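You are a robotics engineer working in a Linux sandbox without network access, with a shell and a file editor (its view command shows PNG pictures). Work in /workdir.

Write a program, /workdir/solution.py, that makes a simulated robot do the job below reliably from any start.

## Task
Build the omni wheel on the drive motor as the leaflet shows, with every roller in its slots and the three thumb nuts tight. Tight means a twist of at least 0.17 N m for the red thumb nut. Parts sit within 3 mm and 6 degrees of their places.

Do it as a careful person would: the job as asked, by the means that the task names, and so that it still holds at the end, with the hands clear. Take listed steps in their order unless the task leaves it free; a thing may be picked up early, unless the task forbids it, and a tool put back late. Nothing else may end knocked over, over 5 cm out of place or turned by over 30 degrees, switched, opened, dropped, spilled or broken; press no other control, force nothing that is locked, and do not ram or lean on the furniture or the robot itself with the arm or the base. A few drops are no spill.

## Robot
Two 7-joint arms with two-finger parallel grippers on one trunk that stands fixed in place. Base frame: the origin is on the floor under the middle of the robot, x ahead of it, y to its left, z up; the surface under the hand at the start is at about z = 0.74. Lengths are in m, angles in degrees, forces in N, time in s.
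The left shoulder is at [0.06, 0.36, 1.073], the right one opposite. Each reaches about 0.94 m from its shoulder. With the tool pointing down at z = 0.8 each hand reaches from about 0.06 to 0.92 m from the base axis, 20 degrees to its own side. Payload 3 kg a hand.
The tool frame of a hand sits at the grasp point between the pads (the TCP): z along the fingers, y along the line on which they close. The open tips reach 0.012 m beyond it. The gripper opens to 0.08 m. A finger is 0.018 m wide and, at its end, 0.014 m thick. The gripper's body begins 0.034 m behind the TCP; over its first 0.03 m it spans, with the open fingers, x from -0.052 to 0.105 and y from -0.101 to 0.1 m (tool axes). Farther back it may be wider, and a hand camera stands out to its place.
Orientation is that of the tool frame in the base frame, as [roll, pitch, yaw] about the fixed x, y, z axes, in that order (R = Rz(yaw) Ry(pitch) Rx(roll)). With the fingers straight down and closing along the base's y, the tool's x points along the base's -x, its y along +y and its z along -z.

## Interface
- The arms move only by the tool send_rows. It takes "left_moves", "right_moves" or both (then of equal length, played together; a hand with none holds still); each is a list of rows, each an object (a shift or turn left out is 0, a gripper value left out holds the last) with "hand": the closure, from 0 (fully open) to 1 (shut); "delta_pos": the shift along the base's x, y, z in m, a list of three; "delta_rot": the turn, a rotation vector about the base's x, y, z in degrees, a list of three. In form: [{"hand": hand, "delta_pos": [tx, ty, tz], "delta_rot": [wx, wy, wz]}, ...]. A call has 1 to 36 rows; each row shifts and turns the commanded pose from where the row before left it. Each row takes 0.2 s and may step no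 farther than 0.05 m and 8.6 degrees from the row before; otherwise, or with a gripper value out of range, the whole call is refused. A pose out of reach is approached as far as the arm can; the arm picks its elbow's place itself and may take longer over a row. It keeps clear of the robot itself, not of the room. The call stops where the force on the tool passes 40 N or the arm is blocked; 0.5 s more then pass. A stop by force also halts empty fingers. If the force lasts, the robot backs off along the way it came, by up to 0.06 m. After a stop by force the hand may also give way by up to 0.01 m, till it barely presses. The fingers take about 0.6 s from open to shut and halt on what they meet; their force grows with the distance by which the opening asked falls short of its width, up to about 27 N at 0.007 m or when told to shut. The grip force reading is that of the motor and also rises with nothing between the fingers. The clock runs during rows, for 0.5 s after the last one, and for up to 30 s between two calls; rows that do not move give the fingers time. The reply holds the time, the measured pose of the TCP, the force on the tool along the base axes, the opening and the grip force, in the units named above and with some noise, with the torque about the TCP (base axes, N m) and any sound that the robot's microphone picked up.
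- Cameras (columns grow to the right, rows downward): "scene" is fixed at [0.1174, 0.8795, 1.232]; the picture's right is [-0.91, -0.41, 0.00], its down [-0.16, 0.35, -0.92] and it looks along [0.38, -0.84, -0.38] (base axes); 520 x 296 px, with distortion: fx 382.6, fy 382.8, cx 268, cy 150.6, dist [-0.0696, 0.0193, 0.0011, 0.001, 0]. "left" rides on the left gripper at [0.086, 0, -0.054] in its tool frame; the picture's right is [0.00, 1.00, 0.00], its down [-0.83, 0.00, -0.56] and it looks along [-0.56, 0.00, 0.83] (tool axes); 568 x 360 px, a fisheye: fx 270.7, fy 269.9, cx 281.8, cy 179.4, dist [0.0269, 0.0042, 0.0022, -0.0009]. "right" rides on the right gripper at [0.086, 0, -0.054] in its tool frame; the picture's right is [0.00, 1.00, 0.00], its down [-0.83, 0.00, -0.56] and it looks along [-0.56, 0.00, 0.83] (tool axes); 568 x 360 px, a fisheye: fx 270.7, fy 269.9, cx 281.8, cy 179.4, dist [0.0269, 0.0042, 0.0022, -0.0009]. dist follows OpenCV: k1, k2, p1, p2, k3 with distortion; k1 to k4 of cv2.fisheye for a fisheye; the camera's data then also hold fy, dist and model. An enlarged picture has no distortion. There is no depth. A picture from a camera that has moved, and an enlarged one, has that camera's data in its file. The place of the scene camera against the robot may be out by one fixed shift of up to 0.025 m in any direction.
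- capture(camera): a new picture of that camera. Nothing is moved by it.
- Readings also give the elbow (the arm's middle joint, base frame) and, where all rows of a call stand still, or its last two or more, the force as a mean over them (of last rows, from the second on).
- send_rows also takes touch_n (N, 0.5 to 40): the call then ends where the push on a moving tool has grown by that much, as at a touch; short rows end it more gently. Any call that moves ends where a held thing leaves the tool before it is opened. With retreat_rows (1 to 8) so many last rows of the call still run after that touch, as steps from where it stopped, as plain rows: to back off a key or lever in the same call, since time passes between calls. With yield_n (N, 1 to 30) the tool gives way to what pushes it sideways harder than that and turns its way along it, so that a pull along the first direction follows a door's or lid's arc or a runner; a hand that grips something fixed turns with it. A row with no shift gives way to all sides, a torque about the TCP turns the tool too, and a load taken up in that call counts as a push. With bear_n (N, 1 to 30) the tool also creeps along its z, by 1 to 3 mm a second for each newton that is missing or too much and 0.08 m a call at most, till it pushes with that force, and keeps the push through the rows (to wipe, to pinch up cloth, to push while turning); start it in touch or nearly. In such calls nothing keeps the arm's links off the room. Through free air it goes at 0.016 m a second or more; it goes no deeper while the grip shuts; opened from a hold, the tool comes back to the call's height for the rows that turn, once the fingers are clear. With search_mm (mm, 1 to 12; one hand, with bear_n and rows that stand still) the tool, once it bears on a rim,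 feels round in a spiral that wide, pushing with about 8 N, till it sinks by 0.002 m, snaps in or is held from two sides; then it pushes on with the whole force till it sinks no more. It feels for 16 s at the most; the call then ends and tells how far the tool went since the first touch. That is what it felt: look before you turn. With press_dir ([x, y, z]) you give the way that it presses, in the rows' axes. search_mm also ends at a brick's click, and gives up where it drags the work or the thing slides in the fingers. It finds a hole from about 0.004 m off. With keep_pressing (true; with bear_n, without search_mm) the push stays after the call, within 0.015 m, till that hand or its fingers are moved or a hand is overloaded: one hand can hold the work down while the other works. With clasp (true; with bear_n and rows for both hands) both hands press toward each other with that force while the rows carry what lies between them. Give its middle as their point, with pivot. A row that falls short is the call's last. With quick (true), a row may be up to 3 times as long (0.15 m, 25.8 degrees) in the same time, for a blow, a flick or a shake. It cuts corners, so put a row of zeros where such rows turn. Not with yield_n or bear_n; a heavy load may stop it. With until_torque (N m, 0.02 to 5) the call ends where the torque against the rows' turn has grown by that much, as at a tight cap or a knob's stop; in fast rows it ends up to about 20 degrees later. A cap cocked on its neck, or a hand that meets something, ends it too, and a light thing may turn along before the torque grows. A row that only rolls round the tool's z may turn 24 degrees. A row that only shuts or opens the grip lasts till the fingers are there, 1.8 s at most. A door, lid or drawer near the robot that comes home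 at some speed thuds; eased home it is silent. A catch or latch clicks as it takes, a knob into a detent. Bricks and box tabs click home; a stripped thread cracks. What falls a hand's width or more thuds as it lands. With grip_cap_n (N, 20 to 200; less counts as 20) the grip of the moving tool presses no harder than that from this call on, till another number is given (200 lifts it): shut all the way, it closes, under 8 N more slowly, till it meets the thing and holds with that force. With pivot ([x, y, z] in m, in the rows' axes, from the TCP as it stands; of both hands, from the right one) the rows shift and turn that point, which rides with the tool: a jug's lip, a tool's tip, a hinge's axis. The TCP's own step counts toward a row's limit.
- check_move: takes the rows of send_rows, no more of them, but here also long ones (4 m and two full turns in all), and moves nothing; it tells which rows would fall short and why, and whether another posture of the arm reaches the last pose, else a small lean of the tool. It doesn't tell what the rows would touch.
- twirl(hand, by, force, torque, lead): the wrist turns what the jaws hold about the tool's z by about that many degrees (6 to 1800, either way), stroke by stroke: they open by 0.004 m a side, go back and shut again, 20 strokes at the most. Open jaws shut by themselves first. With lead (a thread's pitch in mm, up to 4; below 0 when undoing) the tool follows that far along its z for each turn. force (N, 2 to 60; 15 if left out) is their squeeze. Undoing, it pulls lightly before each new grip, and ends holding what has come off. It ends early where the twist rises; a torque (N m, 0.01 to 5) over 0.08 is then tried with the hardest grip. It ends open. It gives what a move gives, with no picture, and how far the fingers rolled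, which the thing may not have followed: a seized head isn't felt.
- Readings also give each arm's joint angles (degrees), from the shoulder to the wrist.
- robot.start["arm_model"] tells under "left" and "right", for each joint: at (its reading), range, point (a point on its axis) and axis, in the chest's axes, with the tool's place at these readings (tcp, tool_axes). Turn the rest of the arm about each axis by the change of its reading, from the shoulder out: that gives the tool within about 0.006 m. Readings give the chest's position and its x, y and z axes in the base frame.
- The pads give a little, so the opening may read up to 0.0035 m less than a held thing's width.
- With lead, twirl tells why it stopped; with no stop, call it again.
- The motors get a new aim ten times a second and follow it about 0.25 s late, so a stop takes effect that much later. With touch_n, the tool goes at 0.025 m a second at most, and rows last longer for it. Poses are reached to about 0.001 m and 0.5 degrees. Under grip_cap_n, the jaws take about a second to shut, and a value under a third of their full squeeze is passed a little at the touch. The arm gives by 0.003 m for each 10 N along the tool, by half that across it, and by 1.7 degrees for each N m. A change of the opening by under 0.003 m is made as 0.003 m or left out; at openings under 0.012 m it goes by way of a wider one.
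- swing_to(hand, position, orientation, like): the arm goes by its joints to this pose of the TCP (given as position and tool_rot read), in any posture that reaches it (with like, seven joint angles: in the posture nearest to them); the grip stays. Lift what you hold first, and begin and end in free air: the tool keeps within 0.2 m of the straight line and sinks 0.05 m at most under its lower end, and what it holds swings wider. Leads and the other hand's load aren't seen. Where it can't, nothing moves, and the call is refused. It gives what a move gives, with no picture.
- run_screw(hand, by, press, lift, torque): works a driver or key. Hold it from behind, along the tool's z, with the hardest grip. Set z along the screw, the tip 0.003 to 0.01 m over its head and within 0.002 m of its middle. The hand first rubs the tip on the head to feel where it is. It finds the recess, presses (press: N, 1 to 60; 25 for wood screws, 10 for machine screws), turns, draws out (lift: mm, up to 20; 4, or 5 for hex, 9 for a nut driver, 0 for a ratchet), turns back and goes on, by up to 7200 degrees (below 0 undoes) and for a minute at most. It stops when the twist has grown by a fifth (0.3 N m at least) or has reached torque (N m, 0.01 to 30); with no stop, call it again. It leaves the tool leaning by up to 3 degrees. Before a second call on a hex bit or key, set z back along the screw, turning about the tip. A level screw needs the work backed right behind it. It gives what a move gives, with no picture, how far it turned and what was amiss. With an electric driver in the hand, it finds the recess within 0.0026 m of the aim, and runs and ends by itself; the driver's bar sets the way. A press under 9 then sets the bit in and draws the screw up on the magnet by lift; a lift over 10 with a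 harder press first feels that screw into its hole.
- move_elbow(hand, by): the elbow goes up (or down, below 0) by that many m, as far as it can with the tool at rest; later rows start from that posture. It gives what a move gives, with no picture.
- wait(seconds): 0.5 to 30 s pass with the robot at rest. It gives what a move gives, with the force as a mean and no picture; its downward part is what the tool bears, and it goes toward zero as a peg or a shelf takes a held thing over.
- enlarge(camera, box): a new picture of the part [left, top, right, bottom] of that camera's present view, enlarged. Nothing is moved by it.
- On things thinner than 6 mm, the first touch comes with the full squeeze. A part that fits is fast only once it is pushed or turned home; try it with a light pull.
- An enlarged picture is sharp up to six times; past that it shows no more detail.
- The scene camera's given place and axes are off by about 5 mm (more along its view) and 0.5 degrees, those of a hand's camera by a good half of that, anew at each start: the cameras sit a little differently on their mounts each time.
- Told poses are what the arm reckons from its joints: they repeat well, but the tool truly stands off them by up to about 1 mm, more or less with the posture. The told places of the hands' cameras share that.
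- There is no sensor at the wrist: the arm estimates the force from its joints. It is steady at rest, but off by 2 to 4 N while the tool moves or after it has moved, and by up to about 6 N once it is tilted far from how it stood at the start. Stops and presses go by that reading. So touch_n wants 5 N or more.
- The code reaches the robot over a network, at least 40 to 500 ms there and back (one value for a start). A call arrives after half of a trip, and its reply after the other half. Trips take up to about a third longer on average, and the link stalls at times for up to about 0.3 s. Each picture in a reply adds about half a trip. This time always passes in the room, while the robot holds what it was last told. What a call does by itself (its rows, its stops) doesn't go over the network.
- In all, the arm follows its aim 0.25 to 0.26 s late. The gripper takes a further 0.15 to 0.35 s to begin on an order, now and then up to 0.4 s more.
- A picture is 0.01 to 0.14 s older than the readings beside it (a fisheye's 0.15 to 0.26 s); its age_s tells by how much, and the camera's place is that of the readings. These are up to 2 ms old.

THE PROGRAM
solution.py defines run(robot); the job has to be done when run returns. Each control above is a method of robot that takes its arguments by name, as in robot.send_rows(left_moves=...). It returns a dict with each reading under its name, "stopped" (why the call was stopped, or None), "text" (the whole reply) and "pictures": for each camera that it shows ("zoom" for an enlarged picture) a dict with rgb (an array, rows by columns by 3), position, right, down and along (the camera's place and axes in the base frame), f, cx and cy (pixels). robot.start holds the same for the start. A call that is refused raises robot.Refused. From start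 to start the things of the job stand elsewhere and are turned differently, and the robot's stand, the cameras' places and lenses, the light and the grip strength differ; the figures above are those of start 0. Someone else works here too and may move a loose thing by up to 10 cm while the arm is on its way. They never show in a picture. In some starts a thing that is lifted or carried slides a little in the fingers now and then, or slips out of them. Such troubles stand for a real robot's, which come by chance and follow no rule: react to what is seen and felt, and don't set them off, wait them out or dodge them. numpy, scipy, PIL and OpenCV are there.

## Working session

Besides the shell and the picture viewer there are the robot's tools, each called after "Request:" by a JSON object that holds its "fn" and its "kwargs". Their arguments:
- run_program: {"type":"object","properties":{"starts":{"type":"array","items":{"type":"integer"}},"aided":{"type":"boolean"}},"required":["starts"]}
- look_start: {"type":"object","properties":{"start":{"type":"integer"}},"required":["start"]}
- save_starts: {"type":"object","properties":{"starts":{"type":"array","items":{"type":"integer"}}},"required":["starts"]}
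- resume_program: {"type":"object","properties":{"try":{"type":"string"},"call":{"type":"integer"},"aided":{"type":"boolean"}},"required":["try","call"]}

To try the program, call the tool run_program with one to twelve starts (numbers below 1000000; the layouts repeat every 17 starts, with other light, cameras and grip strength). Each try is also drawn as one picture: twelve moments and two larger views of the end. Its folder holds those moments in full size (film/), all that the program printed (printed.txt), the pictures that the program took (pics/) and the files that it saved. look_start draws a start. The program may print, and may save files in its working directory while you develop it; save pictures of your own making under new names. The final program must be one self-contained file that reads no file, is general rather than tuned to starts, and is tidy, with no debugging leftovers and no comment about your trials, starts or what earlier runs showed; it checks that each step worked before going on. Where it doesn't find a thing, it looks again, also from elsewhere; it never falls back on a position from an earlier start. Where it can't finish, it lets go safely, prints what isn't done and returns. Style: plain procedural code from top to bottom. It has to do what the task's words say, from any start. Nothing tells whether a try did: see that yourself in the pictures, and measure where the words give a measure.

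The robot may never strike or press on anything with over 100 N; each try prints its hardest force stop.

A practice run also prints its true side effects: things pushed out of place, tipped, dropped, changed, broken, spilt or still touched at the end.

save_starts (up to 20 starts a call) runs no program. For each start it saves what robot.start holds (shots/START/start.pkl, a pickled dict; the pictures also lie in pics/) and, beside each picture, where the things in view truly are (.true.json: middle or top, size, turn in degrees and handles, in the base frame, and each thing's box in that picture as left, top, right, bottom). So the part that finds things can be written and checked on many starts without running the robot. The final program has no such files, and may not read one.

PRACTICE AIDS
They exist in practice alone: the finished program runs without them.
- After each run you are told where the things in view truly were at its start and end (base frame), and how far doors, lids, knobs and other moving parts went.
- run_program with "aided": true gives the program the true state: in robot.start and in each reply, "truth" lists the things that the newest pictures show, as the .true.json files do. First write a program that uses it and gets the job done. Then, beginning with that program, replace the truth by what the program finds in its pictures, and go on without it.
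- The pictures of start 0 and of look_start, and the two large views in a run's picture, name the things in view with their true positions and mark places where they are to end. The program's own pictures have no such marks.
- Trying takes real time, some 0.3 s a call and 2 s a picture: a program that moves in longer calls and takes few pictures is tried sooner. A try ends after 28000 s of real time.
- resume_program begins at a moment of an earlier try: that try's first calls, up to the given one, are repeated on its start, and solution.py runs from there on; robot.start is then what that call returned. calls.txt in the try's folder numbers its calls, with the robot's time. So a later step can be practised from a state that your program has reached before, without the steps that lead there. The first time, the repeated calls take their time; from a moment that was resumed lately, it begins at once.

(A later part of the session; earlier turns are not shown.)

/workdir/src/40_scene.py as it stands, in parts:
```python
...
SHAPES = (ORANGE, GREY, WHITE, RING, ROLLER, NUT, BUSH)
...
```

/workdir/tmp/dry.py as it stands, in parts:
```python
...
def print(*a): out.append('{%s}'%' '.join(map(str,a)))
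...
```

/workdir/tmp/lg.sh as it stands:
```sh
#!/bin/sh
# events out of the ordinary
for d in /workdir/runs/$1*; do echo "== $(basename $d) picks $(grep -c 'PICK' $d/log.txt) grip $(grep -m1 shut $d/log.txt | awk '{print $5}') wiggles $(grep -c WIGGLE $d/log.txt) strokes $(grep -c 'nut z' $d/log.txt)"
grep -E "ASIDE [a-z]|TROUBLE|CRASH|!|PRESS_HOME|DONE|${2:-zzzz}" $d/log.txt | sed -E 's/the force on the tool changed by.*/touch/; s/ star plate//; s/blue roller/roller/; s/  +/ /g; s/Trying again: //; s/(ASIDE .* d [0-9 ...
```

Request:
{"fn": "run_program", "kwargs": {"starts": [18,19,21,23,24,25,27,28,29,30,31,32]}}

```text
start 18: the program ran to its end; ended at 1748 s after 1213 calls; force stops 0; side effects: none; picture: runs/020_start18/film.png
truly, at the start (base frame, m): drive motor middle [0.611, 0.159, 0.806], turned -90.0 degrees; brass bush middle [0.323, 0.051, 0.762], turned 29.0 degrees; grey star plate middle [0.402, 0.346, 0.746], turned -81.0 degrees; orange star plate middle [0.587, 0.356, 0.754], turned -100.0 degrees; white star plate middle [0.438, 0.573, 0.744], turned 160.0 degrees; clamp ring middle [0.346, 0.138, 0.743], turned 11.0 degrees; blue roller middle [0.46, 0.203, 0.752], turned 131.0 degrees; blue roller middle [0.392, -0.166, 0.752], turned 5.0 degrees; blue roller middle [0.407, 0.024, 0.752], turned 1.0 degrees; blue roller middle [0.349, -0.038, 0.752], turned -11.0 degrees; blue roller middle [0.55, -0.313, 0.752], turned 8.0 degrees; blue roller middle [0.53, -0.039, 0.758], turned -115.0 degrees; blue roller middle [0.486, 0.062, 0.752], turned 51.0 degrees; blue roller middle [0.647, 0.036, 0.752], turned 125.0 degrees; blue roller middle [0.47, 0.132, 0.752], turned 145.0 degrees; blue roller middle [0.351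, -0.101, 0.752], turned -144.0 degrees
truly, at the end (base frame, m): drive motor middle [0.612, 0.162, 0.806], turned -89.0 degrees; brass bush middle [0.612, 0.162, 0.828], turned 20.0 degrees; grey star plate middle [0.611, 0.162, 0.812], turned -89.0 degrees; orange star plate middle [0.612, 0.162, 0.832], turned -89.0 degrees; white star plate middle [0.612, 0.162, 0.849], turned 91.0 degrees; clamp ring middle [0.612, 0.162, 0.857], turned 31.0 degrees; blue roller middle [0.558, 0.13, 0.814], turned 121.0 degrees; blue roller middle [0.665, 0.195, 0.814], turned 121.0 degrees; blue roller middle [0.613, 0.1, 0.814], turned 1.0 degrees; blue roller middle [0.556, 0.193, 0.814], turned 61.0 degrees; blue roller middle [0.58, 0.216, 0.842], turned 31.0 degrees; blue roller middle [0.667, 0.133, 0.814], turned -119.0 degrees; blue roller middle [0.643, 0.217, 0.842], turned -29.0 degrees; blue roller middle [0.582, 0.107, 0.842], turned 151.0 degrees; blue roller middle [0.611, 0.225, 0.814], turned -179.0 degrees; blue roller middle [0.55, 0.161, 0.842], turned 91.0 degrees

start 19: the program ran to its end; ended at 1538 s after 1102 calls; force stops 0; side effects: none; picture: runs/020_start19/film.png
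truly, at the start (base frame, m): drive motor middle [0.506, 0.169, 0.806], turned -89.0 degrees; brass bush middle [0.358, -0.004, 0.762], turned -147.0 degrees; grey star plate middle [0.4, 0.346, 0.746], turned 10.0 degrees; orange star plate middle [0.599, 0.354, 0.754], turned -94.0 degrees; white star plate middle [0.562, 0.541, 0.744], turned -5.0 degrees; clamp ring middle [0.349, 0.14, 0.743], turned -76.0 degrees; blue roller middle [0.652, -0.011, 0.752], turned -121.0 degrees; blue roller middle [0.67, 0.195, 0.752], turned 176.0 degrees; blue roller middle [0.391, 0.061, 0.752], turned -92.0 degrees; blue roller middle [0.438, -0.306, 0.752], turned -142.0 degrees; blue roller middle [0.691, -0.224, 0.752], turned -71.0 degrees; blue roller middle [0.436, 0.004, 0.752], turned 71.0 degrees; blue roller middle [0.623, 0.096, 0.752], turned 54.0 degrees; blue roller middle [0.346, -0.094, 0.752], turned 65.0 degrees; blue roller middle [0.35, 0.139, 0.755], turned 107.0 degrees; blue roller middle [0.689, -0.012, 0.752], turned -53.0 degrees
truly, at the end (base frame, m): drive motor middle [0.506, 0.169, 0.806], turned -90.0 degrees; brass bush middle [0.507, 0.169, 0.828], turned -162.0 degrees; grey star plate middle [0.506, 0.17, 0.812], turned 30.0 degrees; orange star plate middle [0.506, 0.17, 0.832], turned -90.0 degrees; white star plate middle [0.506, 0.17, 0.849], turned -30.0 degrees; clamp ring middle [0.507, 0.169, 0.857], turned -90.0 degrees; blue roller middle [0.538, 0.116, 0.842], turned -150.0 degrees; blue roller middle [0.475, 0.224, 0.842], turned -150.0 degrees; blue roller middle [0.561, 0.201, 0.814], turned -60.0 degrees; blue roller middle [0.444, 0.169, 0.842], turned -90.0 degrees; blue roller middle [0.452, 0.138, 0.814],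 turned -60.0 degrees; blue roller middle [0.475, 0.115, 0.842], turned 150.0 degrees; blue roller middle [0.561, 0.139, 0.814], turned 60.0 degrees; blue roller middle [0.452, 0.2, 0.814], turned 60.0 degrees; blue roller middle [0.569, 0.169, 0.842], turned 90.0 degrees; blue roller middle [0.538, 0.224, 0.842], turned -30.0 degrees

start 21: the program ran to its end; ended at 1721 s after 1043 calls; force stops 0; side effects: none; picture: runs/020_start21/film.png
truly, at the start (base frame, m): drive motor middle [0.564, -0.026, 0.806], turned -88.0 degrees; brass bush middle [0.384, -0.001, 0.762], turned -159.0 degrees; grey star plate middle [0.395, 0.147, 0.746], turned 99.0 degrees; orange star plate middle [0.616, 0.174, 0.754], turned -132.0 degrees; white star plate middle [0.697, 0.381, 0.744], turned -7.0 degrees; clamp ring middle [0.43, -0.11, 0.743], turned -87.0 degrees; blue roller middle [0.405, -0.345, 0.752], turned 145.0 degrees; blue roller middle [0.451, 0.006, 0.752], turned -141.0 degrees; blue roller middle [0.582, -0.13, 0.752], turned 164.0 degrees; blue roller middle [0.456, -0.497, 0.752], turned -162.0 degrees; blue roller middle [0.729, 0.017, 0.752], turned -38.0 degrees; blue roller middle [0.476, -0.215, 0.752], turned 175.0 degrees; blue roller middle [0.387, -0.205, 0.752], turned -64.0 degrees; blue roller middle [0.369, -0.159, 0.752], turned -39.0 degrees; blue roller middle [0.585, -0.318, 0.758], turned 140.0 degrees; blue roller middle [0.415, -0.282, 0.752], turned -171.0 degrees
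truly, at the end (base frame, m): drive motor middle [0.564, -0.026, 0.806], turned -88.0 degrees; brass bush middle [0.564, -0.026, 0.828], turned -152.0 degrees; grey star plate middle [0.564, -0.026, 0.812], turned 92.0 degrees; orange star plate middle [0.565, -0.026, 0.832], turned -148.0 degrees; white star plate middle [0.565, -0.026, 0.849], turned -28.0 degrees; clamp ring middle [0.565, -0.026, 0.857], turned -88.0 degrees; blue roller middle [0.594, 0.029, 0.842], turned 152.0 degrees; blue roller middle [0.567, -0.088, 0.814], turned -178.0 degrees; blue roller middle [0.509, 0.003, 0.814], turned -118.0 degrees; blue roller middle [0.511, -0.059, 0.814], turned -58.0 degrees; blue roller middle [0.617, 0.007, 0.814], turned -58.0 degrees; blue roller middle [0.62, -0.055, 0.814], turned -118.0 degrees; blue roller middle [0.502, -0.028, 0.842], turned -88.0 degrees; blue roller middle [0.627, -0.024, 0.842], turned -88.0 degrees; blue roller middle [0.562, 0.037, 0.814], turned -178.0 degrees; blue roller middle [0.535, -0.082, 0.842], turned 152.0 degrees

start 23: the program ran to its end; ended at 2097 s after 1214 calls; force stops 0; side effects: none; picture: runs/020_start23/film.png
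truly, at the start (base frame, m): drive motor middle [0.537, -0.02, 0.806], turned -80.0 degrees; brass bush middle [0.684, -0.016, 0.762], turned 161.0 degrees; grey star plate middle [0.371, 0.229, 0.746], turned 3.0 degrees; orange star plate middle [0.554, 0.182, 0.754], turned -103.0 degrees; white star plate middle [0.577, 0.414, 0.744], turned -137.0 degrees; clamp ring middle [0.354, -0.059, 0.743], turned -74.0 degrees; blue roller middle [0.312, -0.09, 0.755], turned -135.0 degrees; blue roller middle [0.383, 0.094, 0.752], turned 151.0 degrees; blue roller middle [0.666, -0.268, 0.752], turned 84.0 degrees; blue roller middle [0.396, -0.271, 0.752], turned 104.0 degrees; blue roller middle [0.423, -0.181, 0.752], turned 10.0 degrees; blue roller middle [0.397, -0.388, 0.752], turned 16.0 degrees; blue roller middle [0.304, -0.233, 0.752], turned -80.0 degrees; blue roller middle [0.407, -0.052, 0.754], turned 1.0 degrees; blue roller middle [0.571, -0.233, 0.758], turned 0.0 degrees; blue roller middle [0.353, -0.183, 0.752], turned 100.0 degrees
truly, at the end (base frame, m): drive motor middle [0.532, -0.021, 0.806], turned -85.0 degrees; brass bush middle [0.533, -0.021, 0.828], turned 158.0 degrees; grey star plate middle [0.532, -0.021, 0.812], turned -25.0 degrees; orange star plate middle [0.532, -0.021, 0.832], turned -145.0 degrees; white star plate middle [0.532, -0.021, 0.849], turned 155.0 degrees; clamp ring middle [0.532, -0.022, 0.857], turned -85.0 degrees; blue roller middle [0.495, 0.03, 0.842], turned -145.0 degrees; blue roller middle [0.481, -0.057, 0.814], turned 125.0 degrees; blue roller middle [0.583, 0.016, 0.814], turned 125.0 degrees; blue roller middle [0.594, -0.015, 0.842], turned 95.0 degrees; blue roller middle [0.526, 0.042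, 0.814], turned 5.0 degrees; blue roller middle [0.569, -0.072, 0.842], turned 35.0 degrees; blue roller middle [0.558, 0.036, 0.842], turned -25.0 degrees; blue roller middle [0.506, -0.078, 0.842], turned -25.0 degrees; blue roller middle [0.538, -0.083, 0.814], turned 5.0 degrees; blue roller middle [0.469, -0.027, 0.842], turned 95.0 degrees

start 24: the program ran to its end; ended at 1890 s after 1220 calls; force stops 0; side effects: none; picture: runs/020_start24/film.png
truly, at the start (base frame, m): drive motor middle [0.494, -0.029, 0.806], turned 87.0 degrees; brass bush middle [0.338, 0.025, 0.762], turned -147.0 degrees; grey star plate middle [0.387, 0.171, 0.746], turned -121.0 degrees; orange star plate middle [0.579, 0.147, 0.754], turned 178.0 degrees; white star plate middle [0.535, 0.378, 0.744], turned 167.0 degrees; clamp ring middle [0.333, -0.213, 0.743], turned -178.0 degrees; blue roller middle [0.625, -0.04, 0.752], turned -20.0 degrees; blue roller middle [0.443, -0.353, 0.754], turned 164.0 degrees; blue roller middle [0.52, -0.531, 0.752], turned 138.0 degrees; blue roller middle [0.354, -0.348, 0.752], turned 104.0 degrees; blue roller middle [0.65, -0.396, 0.752], turned 64.0 degrees; blue roller middle [0.423, -0.27, 0.752], turned -15.0 degrees; blue roller middle [0.531, -0.278, 0.758], turned -27.0 degrees; blue roller middle [0.33, -0.054, 0.752], turned -101.0 degrees; blue roller middle [0.429, -0.508, 0.752], turned -133.0 degrees; blue roller middle [0.543, -0.189, 0.758], turned -74.0 degrees
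truly, at the end (base frame, m): drive motor middle [0.492, -0.03, 0.806], turned 84.0 degrees; brass bush middle [0.492, -0.03, 0.828], turned -165.0 degrees; grey star plate middle [0.492, -0.031, 0.812], turned -96.0 degrees; orange star plate middle [0.492, -0.031, 0.832], turned 144.0 degrees; white star plate middle [0.492, -0.031, 0.849], turned 144.0 degrees; clamp ring middle [0.492, -0.03, 0.857], turned -156.0 degrees; blue roller middle [0.554, -0.037, 0.842], turned -96.0 degrees; blue roller middle [0.456, -0.082, 0.842], turned 144.0 degrees; blue roller middle [0.498, 0.032, 0.814], turned 174.0 degrees; blue roller middle [0.528, 0.02, 0.842], turned 144.0 degrees; blue roller middle [0.435, -0.057, 0.814], turned 114.0 degrees; blue roller middle [0.466, 0.026, 0.842], turned 24.0 degrees; blue roller middle [0.486, -0.093, 0.814], turned -6.0 degrees; blue roller middle [0.543, -0.067, 0.814], turned -126.0 degrees; blue roller middle [0.441, 0.006, 0.814], turned -126.0 degrees; blue roller middle [0.43, -0.025, 0.842], turned -96.0 degrees

start 25: the program ran to its end; ended at 2059 s after 1460 calls; force stops 0; side effects: none; picture: runs/020_start25/film.png
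truly, at the start (base frame, m): drive motor middle [0.415, 0.115, 0.806], turned -94.0 degrees; brass bush middle [0.241, 0.149, 0.762], turned -108.0 degrees; grey star plate middle [0.302, 0.296, 0.746], turned -93.0 degrees; orange star plate middle [0.486, 0.315, 0.754], turned -86.0 degrees; white star plate middle [0.548, 0.524, 0.744], turned -30.0 degrees; clamp ring middle [0.244, 0.032, 0.743], turned -178.0 degrees; blue roller middle [0.306, -0.147, 0.752], turned 3.0 degrees; blue roller middle [0.318, -0.325, 0.752], turned 119.0 degrees; blue roller middle [0.308, -0.256, 0.752], turned 169.0 degrees; blue roller middle [0.278, -0.051, 0.752], turned -94.0 degrees; blue roller middle [0.425, -0.237, 0.758], turned 125.0 degrees; blue roller middle [0.647, -0.271, 0.752], turned -100.0 degrees; blue roller middle [0.53, 0.054, 0.752], turned -5.0 degrees; blue roller middle [0.228, -0.143, 0.752], turned 5.0 degrees; blue roller middle [0.507, -0.083, 0.758], turned 151.0 degrees; blue roller middle [0.335, 0.007, 0.752], turned 9.0 degrees
truly, at the end (base frame, m): drive motor middle [0.414, 0.116, 0.806], turned -98.0 degrees; brass bush middle [0.415, 0.116, 0.828], turned -95.0 degrees; grey star plate middle [0.414, 0.116, 0.812], turned -98.0 degrees; orange star plate middle [0.415, 0.115, 0.832], turned -98.0 degrees; white star plate middle [0.415, 0.115, 0.849], turned -98.0 degrees; clamp ring middle [0.415, 0.115, 0.857], turned -158.0 degrees; blue roller middle [0.477, 0.108, 0.842], turned 82.0 degrees; blue roller middle [0.439, 0.058, 0.842], turned -158.0 degrees; blue roller middle [0.377, 0.065, 0.842], turned 142.0 degrees; blue roller middle [0.356, 0.092, 0.814], turned -68.0 degrees; blue roller middle [0.423, 0.178, 0.814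], turned 172.0 degrees; blue roller middle [0.391, 0.174, 0.842], turned -157.0 degrees; blue roller middle [0.353, 0.124, 0.842], turned 82.0 degrees; blue roller middle [0.453, 0.166, 0.842], turned -38.0 degrees; blue roller middle [0.406, 0.054, 0.814], turned 173.0 degrees; blue roller middle [0.464, 0.078, 0.814], turned 52.0 degrees

start 27: the program ran to its end; ended at 1495 s after 1058 calls; force stops 0; side effects: none; picture: runs/020_start27/film.png
truly, at the start (base frame, m): drive motor middle [0.509, 0.04, 0.806], turned 62.0 degrees; brass bush middle [0.393, 0.119, 0.762], turned 88.0 degrees; grey star plate middle [0.315, 0.26, 0.746], turned -138.0 degrees; orange star plate middle [0.517, 0.236, 0.754], turned -98.0 degrees; white star plate middle [0.525, 0.532, 0.744], turned -114.0 degrees; clamp ring middle [0.326, -0.002, 0.743], turned -78.0 degrees; blue roller middle [0.271, 0.09, 0.752], turned 157.0 degrees; blue roller middle [0.307, -0.312, 0.752], turned -104.0 degrees; blue roller middle [0.596, -0.27, 0.752], turned -113.0 degrees; blue roller middle [0.326, -0.005, 0.755], turned -63.0 degrees; blue roller middle [0.287, -0.099, 0.752], turned -19.0 degrees; blue roller middle [0.331, -0.384, 0.752], turned -174.0 degrees; blue roller middle [0.487, -0.317, 0.758], turned -68.0 degrees; blue roller middle [0.339, -0.31, 0.752], turned 97.0 degrees; blue roller middle [0.301, -0.165, 0.752], turned 140.0 degrees; blue roller middle [0.601, -0.105, 0.752], turned 99.0 degrees
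truly, at the end (base frame, m): drive motor middle [0.509, 0.04, 0.806], turned 62.0 degrees; brass bush middle [0.509, 0.04, 0.828], turned 94.0 degrees; grey star plate middle [0.509, 0.04, 0.812], turned -178.0 degrees; orange star plate middle [0.508, 0.04, 0.832], turned -118.0 degrees; white star plate middle [0.509, 0.04, 0.849], turned -178.0 degrees; clamp ring middle [0.509, 0.04, 0.857], turned -58.0 degrees; blue roller middle [0.511, -0.023, 0.842], turned -178.0 degrees; blue roller middle [0.506, 0.103, 0.842], turned 2.0 degrees; blue roller middle [0.571, 0.042, 0.814], turned -88.0 degrees; blue roller middle [0.542, -0.013, 0.814], turned -148.0 degrees; blue roller middle [0.475, 0.092, 0.814], turned 32.0 degrees; blue roller middle [0.453, 0.069, 0.842], turned -118.0 degrees; blue roller middle [0.479, -0.016, 0.814], turned -28.0 degrees; blue roller middle [0.455, 0.006, 0.842], turned 122.0 degrees; blue roller middle [0.562, 0.073, 0.842], turned 122.0 degrees; blue roller middle [0.446, 0.037, 0.814], turned 93.0 degrees

start 28: the program ran to its end; ended at 1521 s after 1158 calls; force stops 0; side effects: none; picture: runs/020_start28/film.png
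truly, at the start (base frame, m): drive motor middle [0.592, 0.028, 0.806], turned 91.0 degrees; brass bush middle [0.333, 0.4, 0.762], turned -146.0 degrees; grey star plate middle [0.411, 0.227, 0.746], turned -94.0 degrees; orange star plate middle [0.596, 0.217, 0.754], turned -103.0 degrees; white star plate middle [0.584, 0.401, 0.744], turned -91.0 degrees; clamp ring middle [0.373, -0.054, 0.743], turned 54.0 degrees; blue roller middle [0.42, -0.413, 0.752], turned -168.0 degrees; blue roller middle [0.403, 0.048, 0.752], turned -72.0 degrees; blue roller middle [0.408, -0.261, 0.752], turned -92.0 degrees; blue roller middle [0.467, -0.087, 0.752], turned 55.0 degrees; blue roller middle [0.602, -0.33, 0.758], turned -121.0 degrees; blue roller middle [0.583, -0.47, 0.752], turned -125.0 degrees; blue roller middle [0.635, -0.125, 0.752], turned 79.0 degrees; blue roller middle [0.536, -0.079, 0.752], turned 3.0 degrees; blue roller middle [0.478, -0.005, 0.752], turned 72.0 degrees; blue roller middle [0.67, -0.371, 0.752], turned -81.0 degrees
truly, at the end (base frame, m): drive motor middle [0.591, 0.027, 0.806], turned 90.0 degrees; brass bush middle [0.591, 0.027, 0.828], turned 166.0 degrees; grey star plate middle [0.591, 0.027, 0.812], turned -150.0 degrees; orange star plate middle [0.592, 0.027, 0.832], turned -90.0 degrees; white star plate middle [0.592, 0.027, 0.849], turned -150.0 degrees; clamp ring middle [0.592, 0.027, 0.857], turned 90.0 degrees; blue roller middle [0.529, 0.028, 0.842], turned -90.0 degrees; blue roller middle [0.537, -0.004, 0.814], turned -60.0 degrees; blue roller middle [0.624, -0.027, 0.842], turned -150.0 degrees; blue roller middle [0.623, 0.082, 0.842], turned -30.0 degrees; blue roller middle [0.537, 0.058, 0.814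], turned -120.0 degrees; blue roller middle [0.646, -0.004, 0.814], turned -120.0 degrees; blue roller middle [0.654, 0.028, 0.842], turned 90.0 degrees; blue roller middle [0.592, -0.036, 0.814], turned 0.0 degrees; blue roller middle [0.645, 0.058, 0.814], turned 120.0 degrees; blue roller middle [0.591, 0.09, 0.814], turned 0.0 degrees

start 29: the program ran to its end; ended at 1980 s after 1498 calls; force stops 0; side effects: none; picture: runs/020_start29/film.png
truly, at the start (base frame, m): drive motor middle [0.419, 0.102, 0.806], turned -89.0 degrees; brass bush middle [0.527, 0.167, 0.762], turned -37.0 degrees; grey star plate middle [0.298, 0.317, 0.746], turned -91.0 degrees; orange star plate middle [0.516, 0.299, 0.754], turned -175.0 degrees; white star plate middle [0.346, 0.513, 0.744], turned 35.0 degrees; clamp ring middle [0.27, 0.162, 0.743], turned -107.0 degrees; blue roller middle [0.398, -0.407, 0.752], turned 164.0 degrees; blue roller middle [0.302, 0.014, 0.752], turned 55.0 degrees; blue roller middle [0.344, 0.013, 0.752], turned -121.0 degrees; blue roller middle [0.572, -0.068, 0.752], turned 72.0 degrees; blue roller middle [0.256, -0.255, 0.752], turned -36.0 degrees; blue roller middle [0.657, -0.191, 0.752], turned -62.0 degrees; blue roller middle [0.224, -0.101, 0.752], turned -99.0 degrees; blue roller middle [0.253, 0.19, 0.759], turned 36.0 degrees; blue roller middle [0.422, -0.265, 0.758], turned 120.0 degrees; blue roller middle [0.501, -0.198, 0.758], turned -178.0 degrees
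truly, at the end (base frame, m): drive motor middle [0.419, 0.104, 0.806], turned -89.0 degrees; brass bush middle [0.419, 0.104, 0.828], turned 2.0 degrees; grey star plate middle [0.419, 0.104, 0.812], turned -89.0 degrees; orange star plate middle [0.42, 0.104, 0.832], turned 151.0 degrees; white star plate middle [0.42, 0.104, 0.849], turned -29.0 degrees; clamp ring middle [0.42, 0.104, 0.857], turned -149.0 degrees; blue roller middle [0.388, 0.049, 0.842], turned 151.0 degrees; blue roller middle [0.482, 0.105, 0.842], turned 91.0 degrees; blue roller middle [0.357, 0.104, 0.842], turned -90.0 degrees; blue roller middle [0.474, 0.074, 0.814], turned 61.0 degrees; blue roller middle [0.388, 0.158, 0.842], turned 31.0 degrees; blue roller middle [0.364, 0.135, 0.814], turned 61.0 degrees; blue roller middle [0.451, 0.159, 0.842], turned -29.0 degrees; blue roller middle [0.452, 0.05, 0.842], turned 30.0 degrees; blue roller middle [0.364, 0.072, 0.814], turned 121.0 degrees; blue roller middle [0.42, 0.041, 0.814], turned -179.0 degrees

start 30: the program ran to its end; ended at 1625 s after 1152 calls; force stops 0; side effects: none; picture: runs/020_start30/film.png
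truly, at the start (base frame, m): drive motor middle [0.43, 0.163, 0.806], turned -88.0 degrees; brass bush middle [0.218, 0.452, 0.762], turned 40.0 degrees; grey star plate middle [0.28, 0.325, 0.746], turned 85.0 degrees; orange star plate middle [0.482, 0.396, 0.754], turned -114.0 degrees; white star plate middle [0.368, 0.621, 0.744], turned -173.0 degrees; clamp ring middle [0.27, 0.12, 0.743], turned -78.0 degrees; blue roller middle [0.264, 0.205, 0.752], turned -23.0 degrees; blue roller middle [0.504, 0.009, 0.758], turned 177.0 degrees; blue roller middle [0.237, 0.114, 0.759], turned 132.0 degrees; blue roller middle [0.303, 0.013, 0.752], turned 101.0 degrees; blue roller middle [0.217, -0.03, 0.752], turned -95.0 degrees; blue roller middle [0.403, 0.034, 0.758], turned 3.0 degrees; blue roller middle [0.267, -0.107, 0.752], turned 161.0 degrees; blue roller middle [0.244, -0.21, 0.752], turned 85.0 degrees; blue roller middle [0.544, -0.043, 0.752], turned -7.0 degrees; blue roller middle [0.431, -0.123, 0.758], turned 109.0 degrees
truly, at the end (base frame, m): drive motor middle [0.429, 0.164, 0.806], turned -91.0 degrees; brass bush middle [0.429, 0.164, 0.828], turned -8.0 degrees; grey star plate middle [0.429, 0.164, 0.812], turned 89.0 degrees; orange star plate middle [0.428, 0.165, 0.832], turned -151.0 degrees; white star plate middle [0.429, 0.165, 0.849], turned 89.0 degrees; clamp ring middle [0.429, 0.165, 0.857], turned -91.0 degrees; blue roller middle [0.366, 0.165, 0.842], turned 89.0 degrees; blue roller middle [0.483, 0.132, 0.814], turned -121.0 degrees; blue roller middle [0.46, 0.219, 0.842], turned 149.0 degrees; blue roller middle [0.429, 0.227, 0.814], turned -1.0 degrees; blue roller middle [0.491, 0.164, 0.842], turned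 -91.0 degrees; blue roller middle [0.428, 0.102, 0.814], turned -1.0 degrees; blue roller middle [0.459, 0.11, 0.842], turned -151.0 degrees; blue roller middle [0.397, 0.111, 0.842], turned 149.0 degrees; blue roller middle [0.397, 0.219, 0.842], turned 29.0 degrees; blue roller middle [0.374, 0.134, 0.814], turned 119.0 degrees

start 31: the program ran to its end; ended at 1693 s after 1166 calls; force stops 0; side effects: none; picture: runs/020_start31/film.png
truly, at the start (base frame, m): drive motor middle [0.468, 0.076, 0.806], turned -7.0 degrees; brass bush middle [0.317, -0.088, 0.762], turned -131.0 degrees; grey star plate middle [0.339, 0.25, 0.746], turned -78.0 degrees; orange star plate middle [0.546, 0.26, 0.754], turned -9.0 degrees; white star plate middle [0.403, 0.446, 0.744], turned -94.0 degrees; clamp ring middle [0.305, 0.077, 0.743], turned -90.0 degrees; blue roller middle [0.421, -0.255, 0.758], turned -137.0 degrees; blue roller middle [0.293, -0.306, 0.752], turned 67.0 degrees; blue roller middle [0.363, -0.416, 0.752], turned 59.0 degrees; blue roller middle [0.678, -0.401, 0.752], turned -69.0 degrees; blue roller middle [0.271, -0.183, 0.752], turned 99.0 degrees; blue roller middle [0.521, -0.443, 0.752], turned -13.0 degrees; blue roller middle [0.676, -0.215, 0.752], turned -57.0 degrees; blue roller middle [0.62, 0.061, 0.752], turned 41.0 degrees; blue roller middle [0.429, -0.16, 0.758], turned 103.0 degrees; blue roller middle [0.304, 0.072, 0.755], turned -141.0 degrees
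truly, at the end (base frame, m): drive motor middle [0.471, 0.082, 0.806], turned -8.0 degrees; brass bush middle [0.471, 0.082, 0.828], turned -122.0 degrees; grey star plate middle [0.471, 0.082, 0.812], turned -128.0 degrees; orange star plate middle [0.471, 0.082, 0.832], turned -8.0 degrees; white star plate middle [0.471, 0.082, 0.849], turned -128.0 degrees; clamp ring middle [0.471, 0.082, 0.857], turned -68.0 degrees; blue roller middle [0.529, 0.106, 0.842], turned -68.0 degrees; blue roller middle [0.422, 0.12, 0.842], turned 52.0 degrees; blue roller middle [0.413, 0.059, 0.842], turned 112.0 degrees; blue roller middle [0.495, 0.024, 0.814], turned 22.0 degrees; blue roller middle [0.48, 0.144, 0.842], turned 172.0 degrees; blue roller middle [0.447, 0.14, 0.814], turned 22.0 degrees; blue roller middle [0.51, 0.131, 0.814], turned -38.0 degrees; blue roller middle [0.533, 0.073, 0.814], turned 82.0 degrees; blue roller middle [0.409, 0.091, 0.814], turned 82.0 degrees; blue roller middle [0.521, 0.043, 0.842], turned -128.0 degrees

start 32: the program ran to its end; ended at 1419 s after 1084 calls; force stops 0; side effects: none; picture: runs/020_start32/film.png
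truly, at the start (base frame, m): drive motor middle [0.461, 0.073, 0.806], turned -88.0 degrees; brass bush middle [0.357, -0.135, 0.762], turned 36.0 degrees; grey star plate middle [0.36, 0.249, 0.746], turned -70.0 degrees; orange star plate middle [0.558, 0.268, 0.754], turned -95.0 degrees; white star plate middle [0.371, 0.487, 0.744], turned 123.0 degrees; clamp ring middle [0.315, 0.015, 0.743], turned -80.0 degrees; blue roller middle [0.25, 0.019, 0.752], turned -81.0 degrees; blue roller middle [0.645, -0.124, 0.752], turned -164.0 degrees; blue roller middle [0.35, -0.343, 0.752], turned -141.0 degrees; blue roller middle [0.438, -0.341, 0.758], turned -30.0 degrees; blue roller middle [0.292, -0.065, 0.752], turned 39.0 degrees; blue roller middle [0.684, -0.189, 0.752], turned -9.0 degrees; blue roller middle [0.427, -0.102, 0.758], turned 93.0 degrees; blue roller middle [0.597, 0.088, 0.752], turned -32.0 degrees; blue roller middle [0.312, -0.263, 0.752], turned -126.0 degrees; blue roller middle [0.578, 0.026, 0.752], turned 178.0 degrees
truly, at the end (base frame, m): drive motor middle [0.461, 0.075, 0.806], turned -88.0 degrees; brass bush middle [0.461, 0.075, 0.828], turned 40.0 degrees; grey star plate middle [0.462, 0.075, 0.812], turned -88.0 degrees; orange star plate middle [0.461, 0.075, 0.832], turned -148.0 degrees; white star plate middle [0.461, 0.075, 0.849], turned 92.0 degrees; clamp ring middle [0.461, 0.074, 0.857], turned -88.0 degrees; blue roller middle [0.398, 0.073, 0.842], turned -88.0 degrees; blue roller middle [0.459, 0.138, 0.814], turned -178.0 degrees; blue roller middle [0.524, 0.078, 0.842], turned -88.0 degrees; blue roller middle [0.495, 0.023, 0.842], turned 32.0 degrees; blue roller middle [0.406, 0.104, 0.814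], turned 62.0 degrees; blue roller middle [0.431, 0.02, 0.842], turned -28.0 degrees; blue roller middle [0.49, 0.131, 0.842], turned -27.0 degrees; blue roller middle [0.515, 0.109, 0.814], turned -58.0 degrees; blue roller middle [0.427, 0.128, 0.842], turned 32.0 degrees; blue roller middle [0.464, 0.012, 0.814], turned -178.0 degrees
```

```bash
cd /workdir; tmp/lg.sh 020 zzzz 110 22 | grep -v "PICK-ASIDE" | sed -E 's/^ *([0-9]+)\.[0-9] /\1 /; s/TROUBLE //'
```

```text
== 020_start18 picks 24 grip 34.0 wiggles 8 strokes 51
127 c77 the brass bush is not seen in its place
148 c90 the roller is not where it was
497 c348 a roller is not in its place
548 c377 the roller does not go down
586 c395 the roller does not go down
1739 c1210 DONE [612.3 162.2 740. ] -88.1
== 020_start19 picks 21 grip 26.7 wiggles 6 strokes 49
413 c298 the roller is not seen in its place
522 c380 the roller is not seen in its place
1259 c920 the red thumb nut is not seen in its place
1531 c1099 DONE [506.8 169.6 740. ] -89.8
== 020_start21 picks 20 grip 33.7 wiggles 3 strokes 48
152 c80 the brass bush is not seen in its place
1711 c1040 DONE [565. -26.6 740. ] -88.0
== 020_start23 picks 27 grip 22.9 wiggles 1 strokes 57
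123 c59 the brass bush is not where it was
533 c322 ! send_rows stopped in row 4 (right hand): the held thing left the tool; the commanded pose is now
533 c322 the orange slipped out of the fingers
615 c368 ! send_rows stopped in row 4 (right hand): the held thing left the tool; the commanded pose is now
615 c368 the roller slipped out of the fingers
635 c380 there is no room to grip the roller that way
909 c548 there is no room to grip the roller that way
2088 c1211 DONE [531.6 -21.6 740. ] -84.8
== 020_start24 picks 24 grip 19.9 wiggles 3 strokes 60
244 c154 the fingers met something over the roller
428 c281 there is no room to grip the roller that way
742 c501 the roller is not seen in its place
888 c598 the white is not seen in its place
892 c602 PRESS_HOME
1261 c836 the red thumb nut is not seen in its place
1881 c1217 DONE [492.6 -29.9 740. ] 83.9
== 020_start25 picks 27 grip 26.1 wiggles 23 strokes 59
445 c333 a roller is not in its place
496 c365 the roller does not go down
531 c383 the roller does not go down
565 c406 a roller is not in its place
616 c438 the roller does not go down
648 c456 the roller does not go down
701 c496 a roller is not in its place
748 c523 the roller does not go down
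784 c541 the roller does not go down
1000 c712 there is no room to grip the roller that way
1200 c855 ! send_rows stopped in row 3 (left hand): the held thing left the tool; the commanded pose is now 
1200 c855 the clamp ring slipped out of the fingers
2051 c1457 DONE [414.7 115.2 740. ] -97.1
== 020_start27 picks 20 grip 40.1 wiggles 3 strokes 48
735 c538 the white is not seen in its place
739 c542 PRESS_HOME
1485 c1055 DONE [509.5 40.3 740. ] 61.7
== 020_start28 picks 21 grip 37.3 wiggles 5 strokes 50
473 c360 the orange is not where it was
798 c619 the white is not seen in its place
802 c623 PRESS_HOME
1513 c1155 DONE [591.8 27.5 740. ] 90.2
== 020_start29 picks 30 grip 43.4 wiggles 33 strokes 47
412 c321 a roller is not in its place
458 c351 the roller does not go down
489 c369 the roller does not go down
518 c392 a roller is not in its place
564 c421 the roller does not go down
597 c439 the roller does not go down
628 c462 a roller is not in its place
641 c472 the roller is not where it was
696 c507 the roller does not go down
728 c525 the roller does not go down
765 c553 a roller is not in its place
813 c585 the roller does not go down
844 c603 the roller does not go down
872 c626 a roller is not in its place
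925 c655 the roller does not go down
956 c672 the roller does not go down
1129 c806 the fingers met something over the roller
1150 c819 the fingers met something over the roller
1391 c1016 the left arm has no clear way
1972 c1495 DONE [418.8 104.2 740. ] -89.4
== 020_start30 picks 23 grip 28.9 wiggles 9 strokes 48
328 c237 the roller is not where it was
554 c402 the roller is not seen in its place
847 c624 the white is not seen in its place
851 c628 PRESS_HOME
1617 c1149 DONE [429. 164.9 740. ] -91.0
== 020_start31 picks 22 grip 20.3 wiggles 8 strokes 60
336 c236 the roller is not where it was
563 c398 the fingers met something over the roller
1326 c928 the red thumb nut is not seen in its place
1685 c1163 DONE [471. 81.4 740. ] -8.2
== 020_start32 picks 22 grip 29.2 wiggles 3 strokes 48
481 c358 the grip on the roller closed to 0.0 mm
625 c479 the roller is not seen in its place
822 c645 the red thumb nut is not seen in its place
1412 c1081 DONE [461.5 74.7 740. ] -87.8
```

```bash
cd /workdir; for s in 18 25 29; do echo "== $s"; grep -m1 -B22 "a blue roller is not in" runs/020_start$s/log.txt | grep -E "fit|CHECK" | sed -E 's/blue roller/ro/; s/ star plate//; s/  +/ /g' | cut -c1-120; done
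```

```text
== 18
 453.9 c314 fit v58 ro q=0.98 [-0.1 0.3 0.3] mm [-1.6 -0.1 -0. ] deg
 468.3 c324 fit v59 ro q=0.95 [ 2.2 2.1 -0.4] mm [-0.1 -0.1 -0.5] deg
 468.3 c324 fit v59 grey q=0.89 [ 0.1 -2.1 0.2] mm [-0. -0.3 -0.4] deg
 472.1 c327 fit v60 ro q=0.86 [-0.3 -0.1 0.3] mm [-0.1 -0.1 -0. ] deg
 483.2 c336 fit v61 ro q=0.90 [0.9 0.1 0.3] mm [-0.5 -0.3 0.3] deg
 483.2 c336 CHECK_WHEEL
 488.0 c340 fit v62 grey q=0.86 [0.1 0.5 0.7] mm [-0.3 -0.2 -0.1] deg
 488.0 c340 fit v62 ro q=0.98 [ 0. -1. -1.1] mm [ 5.9 -0.9 0.5] deg
 488.0 c340 fit v62 ro q=0.94 [ 1.8 -1. -1.8] mm [ 1.6 -0.4 0.8] deg
 488.0 c340 fit v62 ro q=0.97 [ 1.6 0.6 -1.1] mm [0.1 0.1 0.5] deg
 488.0 c340 fit v62 ro q=1.00 [ 0.3 1.4 -1.1] mm [ 0. -0.4 0.4] deg
 488.0 c340 fit v62 ro q=0.95 [-0.9 0.8 -1.8] mm [3.8 3. 0.1] deg
 488.0 c340 fit v62 ro q=0.99 [-1. 0.1 -2. ] mm [ 0.8 0.5 -0.3] deg
 493.1 c344 fit v63 grey q=0.91 [-0.3 0.1 0.6] mm [-0.1 -0.2 0.1] deg
 493.1 c344 fit v63 ro q=0.96 [ 1.6 -1.3 -1. ] mm [ 0.2 -2.3 0.9] deg
 497.8 c348 fit v64 grey q=0.94 [0.1 0. 0.6] mm [-0.2 0. 0.1] deg
 497.8 c348 fit v64 ro q=1.00 [ 1.3 -1.8 -1.1] mm [-1.8 -2. 0.2] deg
== 25
 416.0 c308 fit v54 ro q=0.85 [-2.2 1.2 -0.1] mm [-1.4 0.9 -2.1] deg
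 416.0 c308 fit v54 grey q=0.99 [ 1. -0.1 -1. ] mm [0.1 0.3 0.7] deg
 420.2 c311 fit v55 ro q=0.97 [-0.2 -0.2 0.1] mm [ 1.5 -1. 2.2] deg
 431.1 c321 fit v56 ro q=0.94 [-0.1 0.1 -0.5] mm [-0.3 -0.7 -0.1] deg
 431.1 c321 CHECK_WHEEL
 435.8 c325 fit v57 grey q=0.93 [-0.6 -0.1 -0.8] mm [ 0.4 0.1 -0.4] deg
 435.8 c325 fit v57 ro q=1.00 [ 0.6 -1.7 -2.9] mm [-2. 0.6 -0.2] deg
 435.8 c325 fit v57 ro q=1.00 [ 1.3 -1. -3.3] mm [-1.3 -2.4 0.5] deg
 435.8 c325 fit v57 ro q=0.95 [ 1.8 -0. -4.1] mm [-1.3 0.3 -0.6] deg
 435.8 c325 fit v57 ro q=1.00 [ 0.2 1.3 -2.4] mm [ 4.3 -1. 0.3] deg
 435.8 c325 fit v57 ro q=1.00 [-1. -0.1 -2.8] mm [-0.9 0.5 0.3] deg
 435.8 c325 fit v57 ro q=0.94 [-1. -0.8 -2.7] mm [-2.8 1.4 1.1] deg
 440.6 c329 fit v58 grey q=0.95 [ 0.3 -0.3 -0.9] mm [0.1 0.3 0.1] deg
 440.6 c329 fit v58 ro q=0.99 [ 1.5 -0.6 -3.4] mm [-0.7 -2.8 0.8] deg
 440.6 c329 fit v58 ro q=1.00 [ 1.7 0.4 -3.3] mm [-2. 3.1 -0.6] deg
 445.0 c333 fit v59 grey q=0.93 [ 0.3 0.2 -0.6] mm [-0.2 0.4 -0.2] deg
 445.0 c333 fit v59 ro q=0.94 [ 1.3 -0.1 -3. ] mm [-1.2 -5.3 1.1] deg
 445.0 c333 fit v59 ro q=1.00 [ 1.1 0.9 -2.9] mm [ 0.8 -1.9 -0.2] deg
== 29
 393.7 c309 fit v56 ro q=0.90 [-0.6 -0. -1.1] mm [-1.6 -1.6 0.3] deg
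 393.7 c309 CHECK_WHEEL
 400.0 c313 fit v57 grey q=0.91 [-0.3 -0.4 -1. ] mm [ 0.6 -0.1 -0. ] deg
 400.0 c313 fit v57 ro q=0.98 [ 0.8 -0.8 -3.1] mm [-7.8 -0.7 -0.1] deg
 400.0 c313 fit v57 ro q=0.98 [ 1.7 -0.2 -3.6] mm [-2. -6.2 0.5] deg
 400.0 c313 fit v57 ro q=0.98 [ 1.4 1.2 -3. ] mm [ 1.3 -4.4 -1.1] deg
 400.0 c313 fit v57 ro q=1.00 [ 0.9 1.4 -2.8] mm [3. 0.2 0. ] deg
 400.0 c313 fit v57 ro q=1.00 [-0.7 1.1 -3.6] mm [ 1.2 1.6 -0.1] deg
 400.0 c313 fit v57 ro q=1.00 [-1. 0.2 -3.4] mm [ 0.8 0.5 -0.2] deg
 404.1 c317 fit v58 grey q=0.92 [ 0.3 0.5 -0.9] mm [ 0.2 -0. -0.1] deg
 404.1 c317 fit v58 ro q=1.00 [ 0.9 -1.3 -3.2] mm [-3.2 -0.5 -0.1] deg
 404.1 c317 fit v58 ro q=0.98 [ 1.5 -0.7 -2.8] mm [-1.7 -5.6 1. ] deg
 404.1 c317 fit v58 ro q=0.96 [ 1.6 0.7 -3.5] mm [ 0.2 0.7 -0.2] deg
 404.1 c317 fit v58 ro q=1.00 [-0.6 0.3 -2.3] mm [ 0.6 1.8 -0. ] deg
 404.1 c317 fit v58 ro q=0.95 [-1.1 -0.6 -3.9] mm [ 0.3 0.2 -0.3] deg
 412.0 c321 fit v59 grey q=0.94 [ 0.1 0. -0.5] mm [0.2 0. 0. ] deg
 412.0 c321 fit v59 ro q=0.96 [ 0.1 -1.5 -3.4] mm [-0.4 -0.4 0.1] deg
 412.0 c321 fit v59 ro q=1.00 [ 0.5 0.8 -2.7] mm [ 2.9 -4.1 0.2] deg
 412.0 c321 fit v59 ro q=0.95 [-2. -0.4 -3.3] mm [ 0.3 3. -1. ] deg
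```

```bash
cd /workdir; cat > tmp/insp.py <<'E'
exec(open('/workdir/tmp/common.py').read())
import os
SH={s['name']:s for s in SHAPES}
rows=[]
for d in sorted(sum((glob.glob(f'/workdir/runs/{p}*') for p in sys.argv[1:]),[])):
    run=os.path.basename(d)
    for fn in sorted(glob.glob(d+'/f[0-9]*.pkl')):
        n=int(os.path.basename(fn)[1:4]); f=open(fn,'rb'); v=None; motor=None
        while True:
            try: name,g,p,q=pickle.load(f)
            except EOFError: break
            if name not in ('blue roller','brass bush','red thumb nut') or g[0][2]<0.8: continue
            if v is None: v=pickle.load(open(f'{d}/v{n:03d}.pkl','rb'))
            st=v['state']
            if st['load'][v['side']]: continue
            ray=g[0]-v['pose'][0]; dist=np.linalg.norm(ray); ray/=dist
            if name=='red thumb nut' and dist<0.135: continue
            e=p[0]-g[0]; along=e@ray; across=np.linalg.norm(e-along*ray)
            ax=np.cross(g[1][:,2],p[1][:,2]); 
            rows.append((run[-2:],n,name[:4],dist*1000,across*1000,-along*1000,np.degrees(abs(ax@ray)),np.degrees(np.linalg.norm(ax-(ax@ray)*ray)),q,v['opening']>0.07))
pickle.dump(rows,open('/workdir/tmp/insp.pkl','wb'))
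for nm in ('blue','bras','red '):
    for over in (False,True):
        r=[x for x in rows if x[2]==nm and x[9]==over]; a=np.array([x[3:9] for x in r])
        print(nm,'overhead' if over else 'close',len(r),' cols: dist across nearer spin lean q')
        for pc in (0,2,50,98,100): print('   ',pc,np.percentile(a,pc,axis=0))
        for x in r:
            if x[4]>1.9 or x[8]<0.7 or x[6]>2.5 or x[5]>3: print('       ',x[0],x[1],np.array(x[3:9]))
E
python3 tmp/insp.py 020 | cut -c1-100
```

```text
blue close 144  cols: dist across nearer spin lean q
    0 [167.49   0.08  -3.26   0.     0.     0.63]
    2 [172.53   0.11  -2.4    0.02   0.01   0.66]
    50 [179.64   0.54  -0.14   0.22   0.29   0.92]
    98 [187.47   1.35   1.37   0.88   2.71   0.98]
    100 [191.72   2.31   1.61   1.17   3.63   0.98]
        18 113 [167.49   0.76  -1.07   0.48   0.3    0.67]
        19 55 [176.41   2.31  -0.87   0.88   1.36   0.91]
        21 84 [182.72   0.39  -0.6    0.15   0.14   0.69]
        23 77 [183.94   0.21  -1.02   0.13   0.38   0.7 ]
        23 92 [181.33   0.8   -0.68   0.28   1.19   0.69]
        24 92 [178.54   0.34   0.15   0.36   0.37   0.64]
        25 109 [182.11   0.15  -3.26   0.1    3.26   0.7 ]
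        25 119 [180.16   0.44  -1.33   0.15   0.08   0.7 ]
        27 78 [176.67   0.18  -0.79   0.04   0.8    0.7 ]
        28 108 [175.03   0.2   -2.8    0.25   1.82   0.66]
        29 135 [178.46   0.5   -1.06   0.91   1.61   0.67]
        29 151 [184.12   0.32  -1.37   0.48   1.44   0.69]
        30 71 [186.36   0.08  -2.33   0.21   2.69   0.64]
        32 85 [174.22   0.59  -0.32   0.02   0.04   0.63]
blue overhead 327  cols: dist across nearer spin lean q
    0 [197.7    0.12 -15.79   0.     0.01   0.32]
    2 [200.04   0.22 -10.64   0.01   0.05   0.41]
    50 [213.31   0.73  -2.36   0.19   0.86   0.97]
    98 [224.33   6.43   0.2    0.94   3.52   1.  ]
    100 [226.25   7.88   5.39   2.63   5.8    1.  ]
        19 70 [213.17   1.37   4.73   0.94   1.49   0.34]
        19 70 [212.53   4.08 -10.38   2.63   5.69   0.32]
        19 70 [203.55   7.88 -15.79   0.88   1.25   0.47]
        19 70 [199.26   6.41  -3.98   1.26   5.03   0.41]
        19 70 [204.22   7.43 -14.13   1.67   3.75   0.45]
        21 90 [216.5    0.48  -1.69   0.42   1.81   0.7 ]
        24 93 [201.48   7.21 -10.92   0.67   3.25   0.41]
        25 83 [221.16   1.95  -0.92   0.32   0.04   0.99]
        27 89 [222.56   0.8   -0.71   0.04   0.9    0.69]
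        30 72 [220.96   6.45 -14.27   1.76   1.9    0.37]
        30 72 [212.97   7.03 -12.41   0.56   0.38   0.43]
        30 72 [209.95   6.32  -4.23   0.81   5.8    0.4 ]
        30 72 [215.1    6.92 -12.01   1.89   4.61   0.48]
        30 72 [223.02   4.26   5.39   0.94   0.86   0.36]
        32 86 [202.56   6.87 -11.91   1.21   3.99   0.47]
        32 86 [198.02   6.37  -3.16   0.64   5.02   0.41]
bras close 12  cols: dist across nearer spin lean q
    0 [191.29   0.26  -0.21   0.     0.08   0.76]
    2 [191.42   0.27  -0.21   0.     0.09   0.79]
    50 [196.85   0.53   0.61   0.03   0.21   0.95]
    98 [213.22   1.     5.69   0.1    0.47   1.  ]
    100 [214.15   1.01   5.93   0.11   0.48   1.  ]
        18 16 [197.41   0.33   4.85   0.     0.43   0.92]
        21 16 [199.7    0.35   5.93   0.03   0.48   0.76]
bras overhead 19  cols: dist across nearer spin lean q
    0 [150.73   0.1   -1.64   0.     0.03   0.86]
    2 [151.4    0.1   -1.48   0.     0.04   0.87]
    50 [157.46   0.4   -0.19   0.03   0.25   0.95]
    98 [161.74   1.08   1.44   0.53   6.75   1.  ]
    100 [162.2    1.1    1.67   0.53   6.79   1.  ]
red  close 45  cols: dist across nearer spin lean q
    0 [135.01   0.17  -1.44   0.     0.04   0.68]
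    2 [135.11   0.21  -1.43   0.     0.06   0.68]
    50 [165.14   0.63   0.1    0.15   0.65   0.88]
    98 [180.07   1.53   6.46   0.65   3.75   0.99]
    100 [183.11   1.56   7.08   0.91   3.95   1.  ]
        19 154 [162.89   0.51   6.38   0.07   0.7    0.79]
        23 175 [179.66   0.97   1.03   0.53   1.57   0.69]
        24 143 [165.57   0.34   7.08   0.24   3.95   0.79]
        24 164 [173.84   0.58   4.04   0.06   0.98   0.76]
        25 155 [173.28   0.29   4.09   0.23   0.96   0.68]
        25 194 [183.11   0.69   3.49   0.17   0.62   0.7 ]
        28 167 [177.19   1.17   2.57   0.     0.88   0.68]
        31 153 [165.14   1.29   6.16   0.19   3.72   0.8 ]
        32 113 [166.08   0.52   5.99   0.61   3.02   0.73]
red  overhead 48  cols: dist across nearer spin lean q
    0 [177.51   0.01  -7.35   0.     0.06   0.39]
    2 [177.82   0.09  -6.23   0.     0.23   0.42]
    50 [185.14   0.68   0.41   0.13   1.28   0.91]
    98 [193.98   1.12   2.36   0.7    5.4    1.  ]
    100 [194.18   3.51   2.49   1.1    5.84   1.  ]
        24 144 [181.09   3.51  -4.35   1.1    4.92   0.42]
        32 114 [177.84   0.57  -6.15   0.19   2.22   0.39]
        32 114 [178.62   0.53  -7.35   0.42   2.34   0.48]
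```

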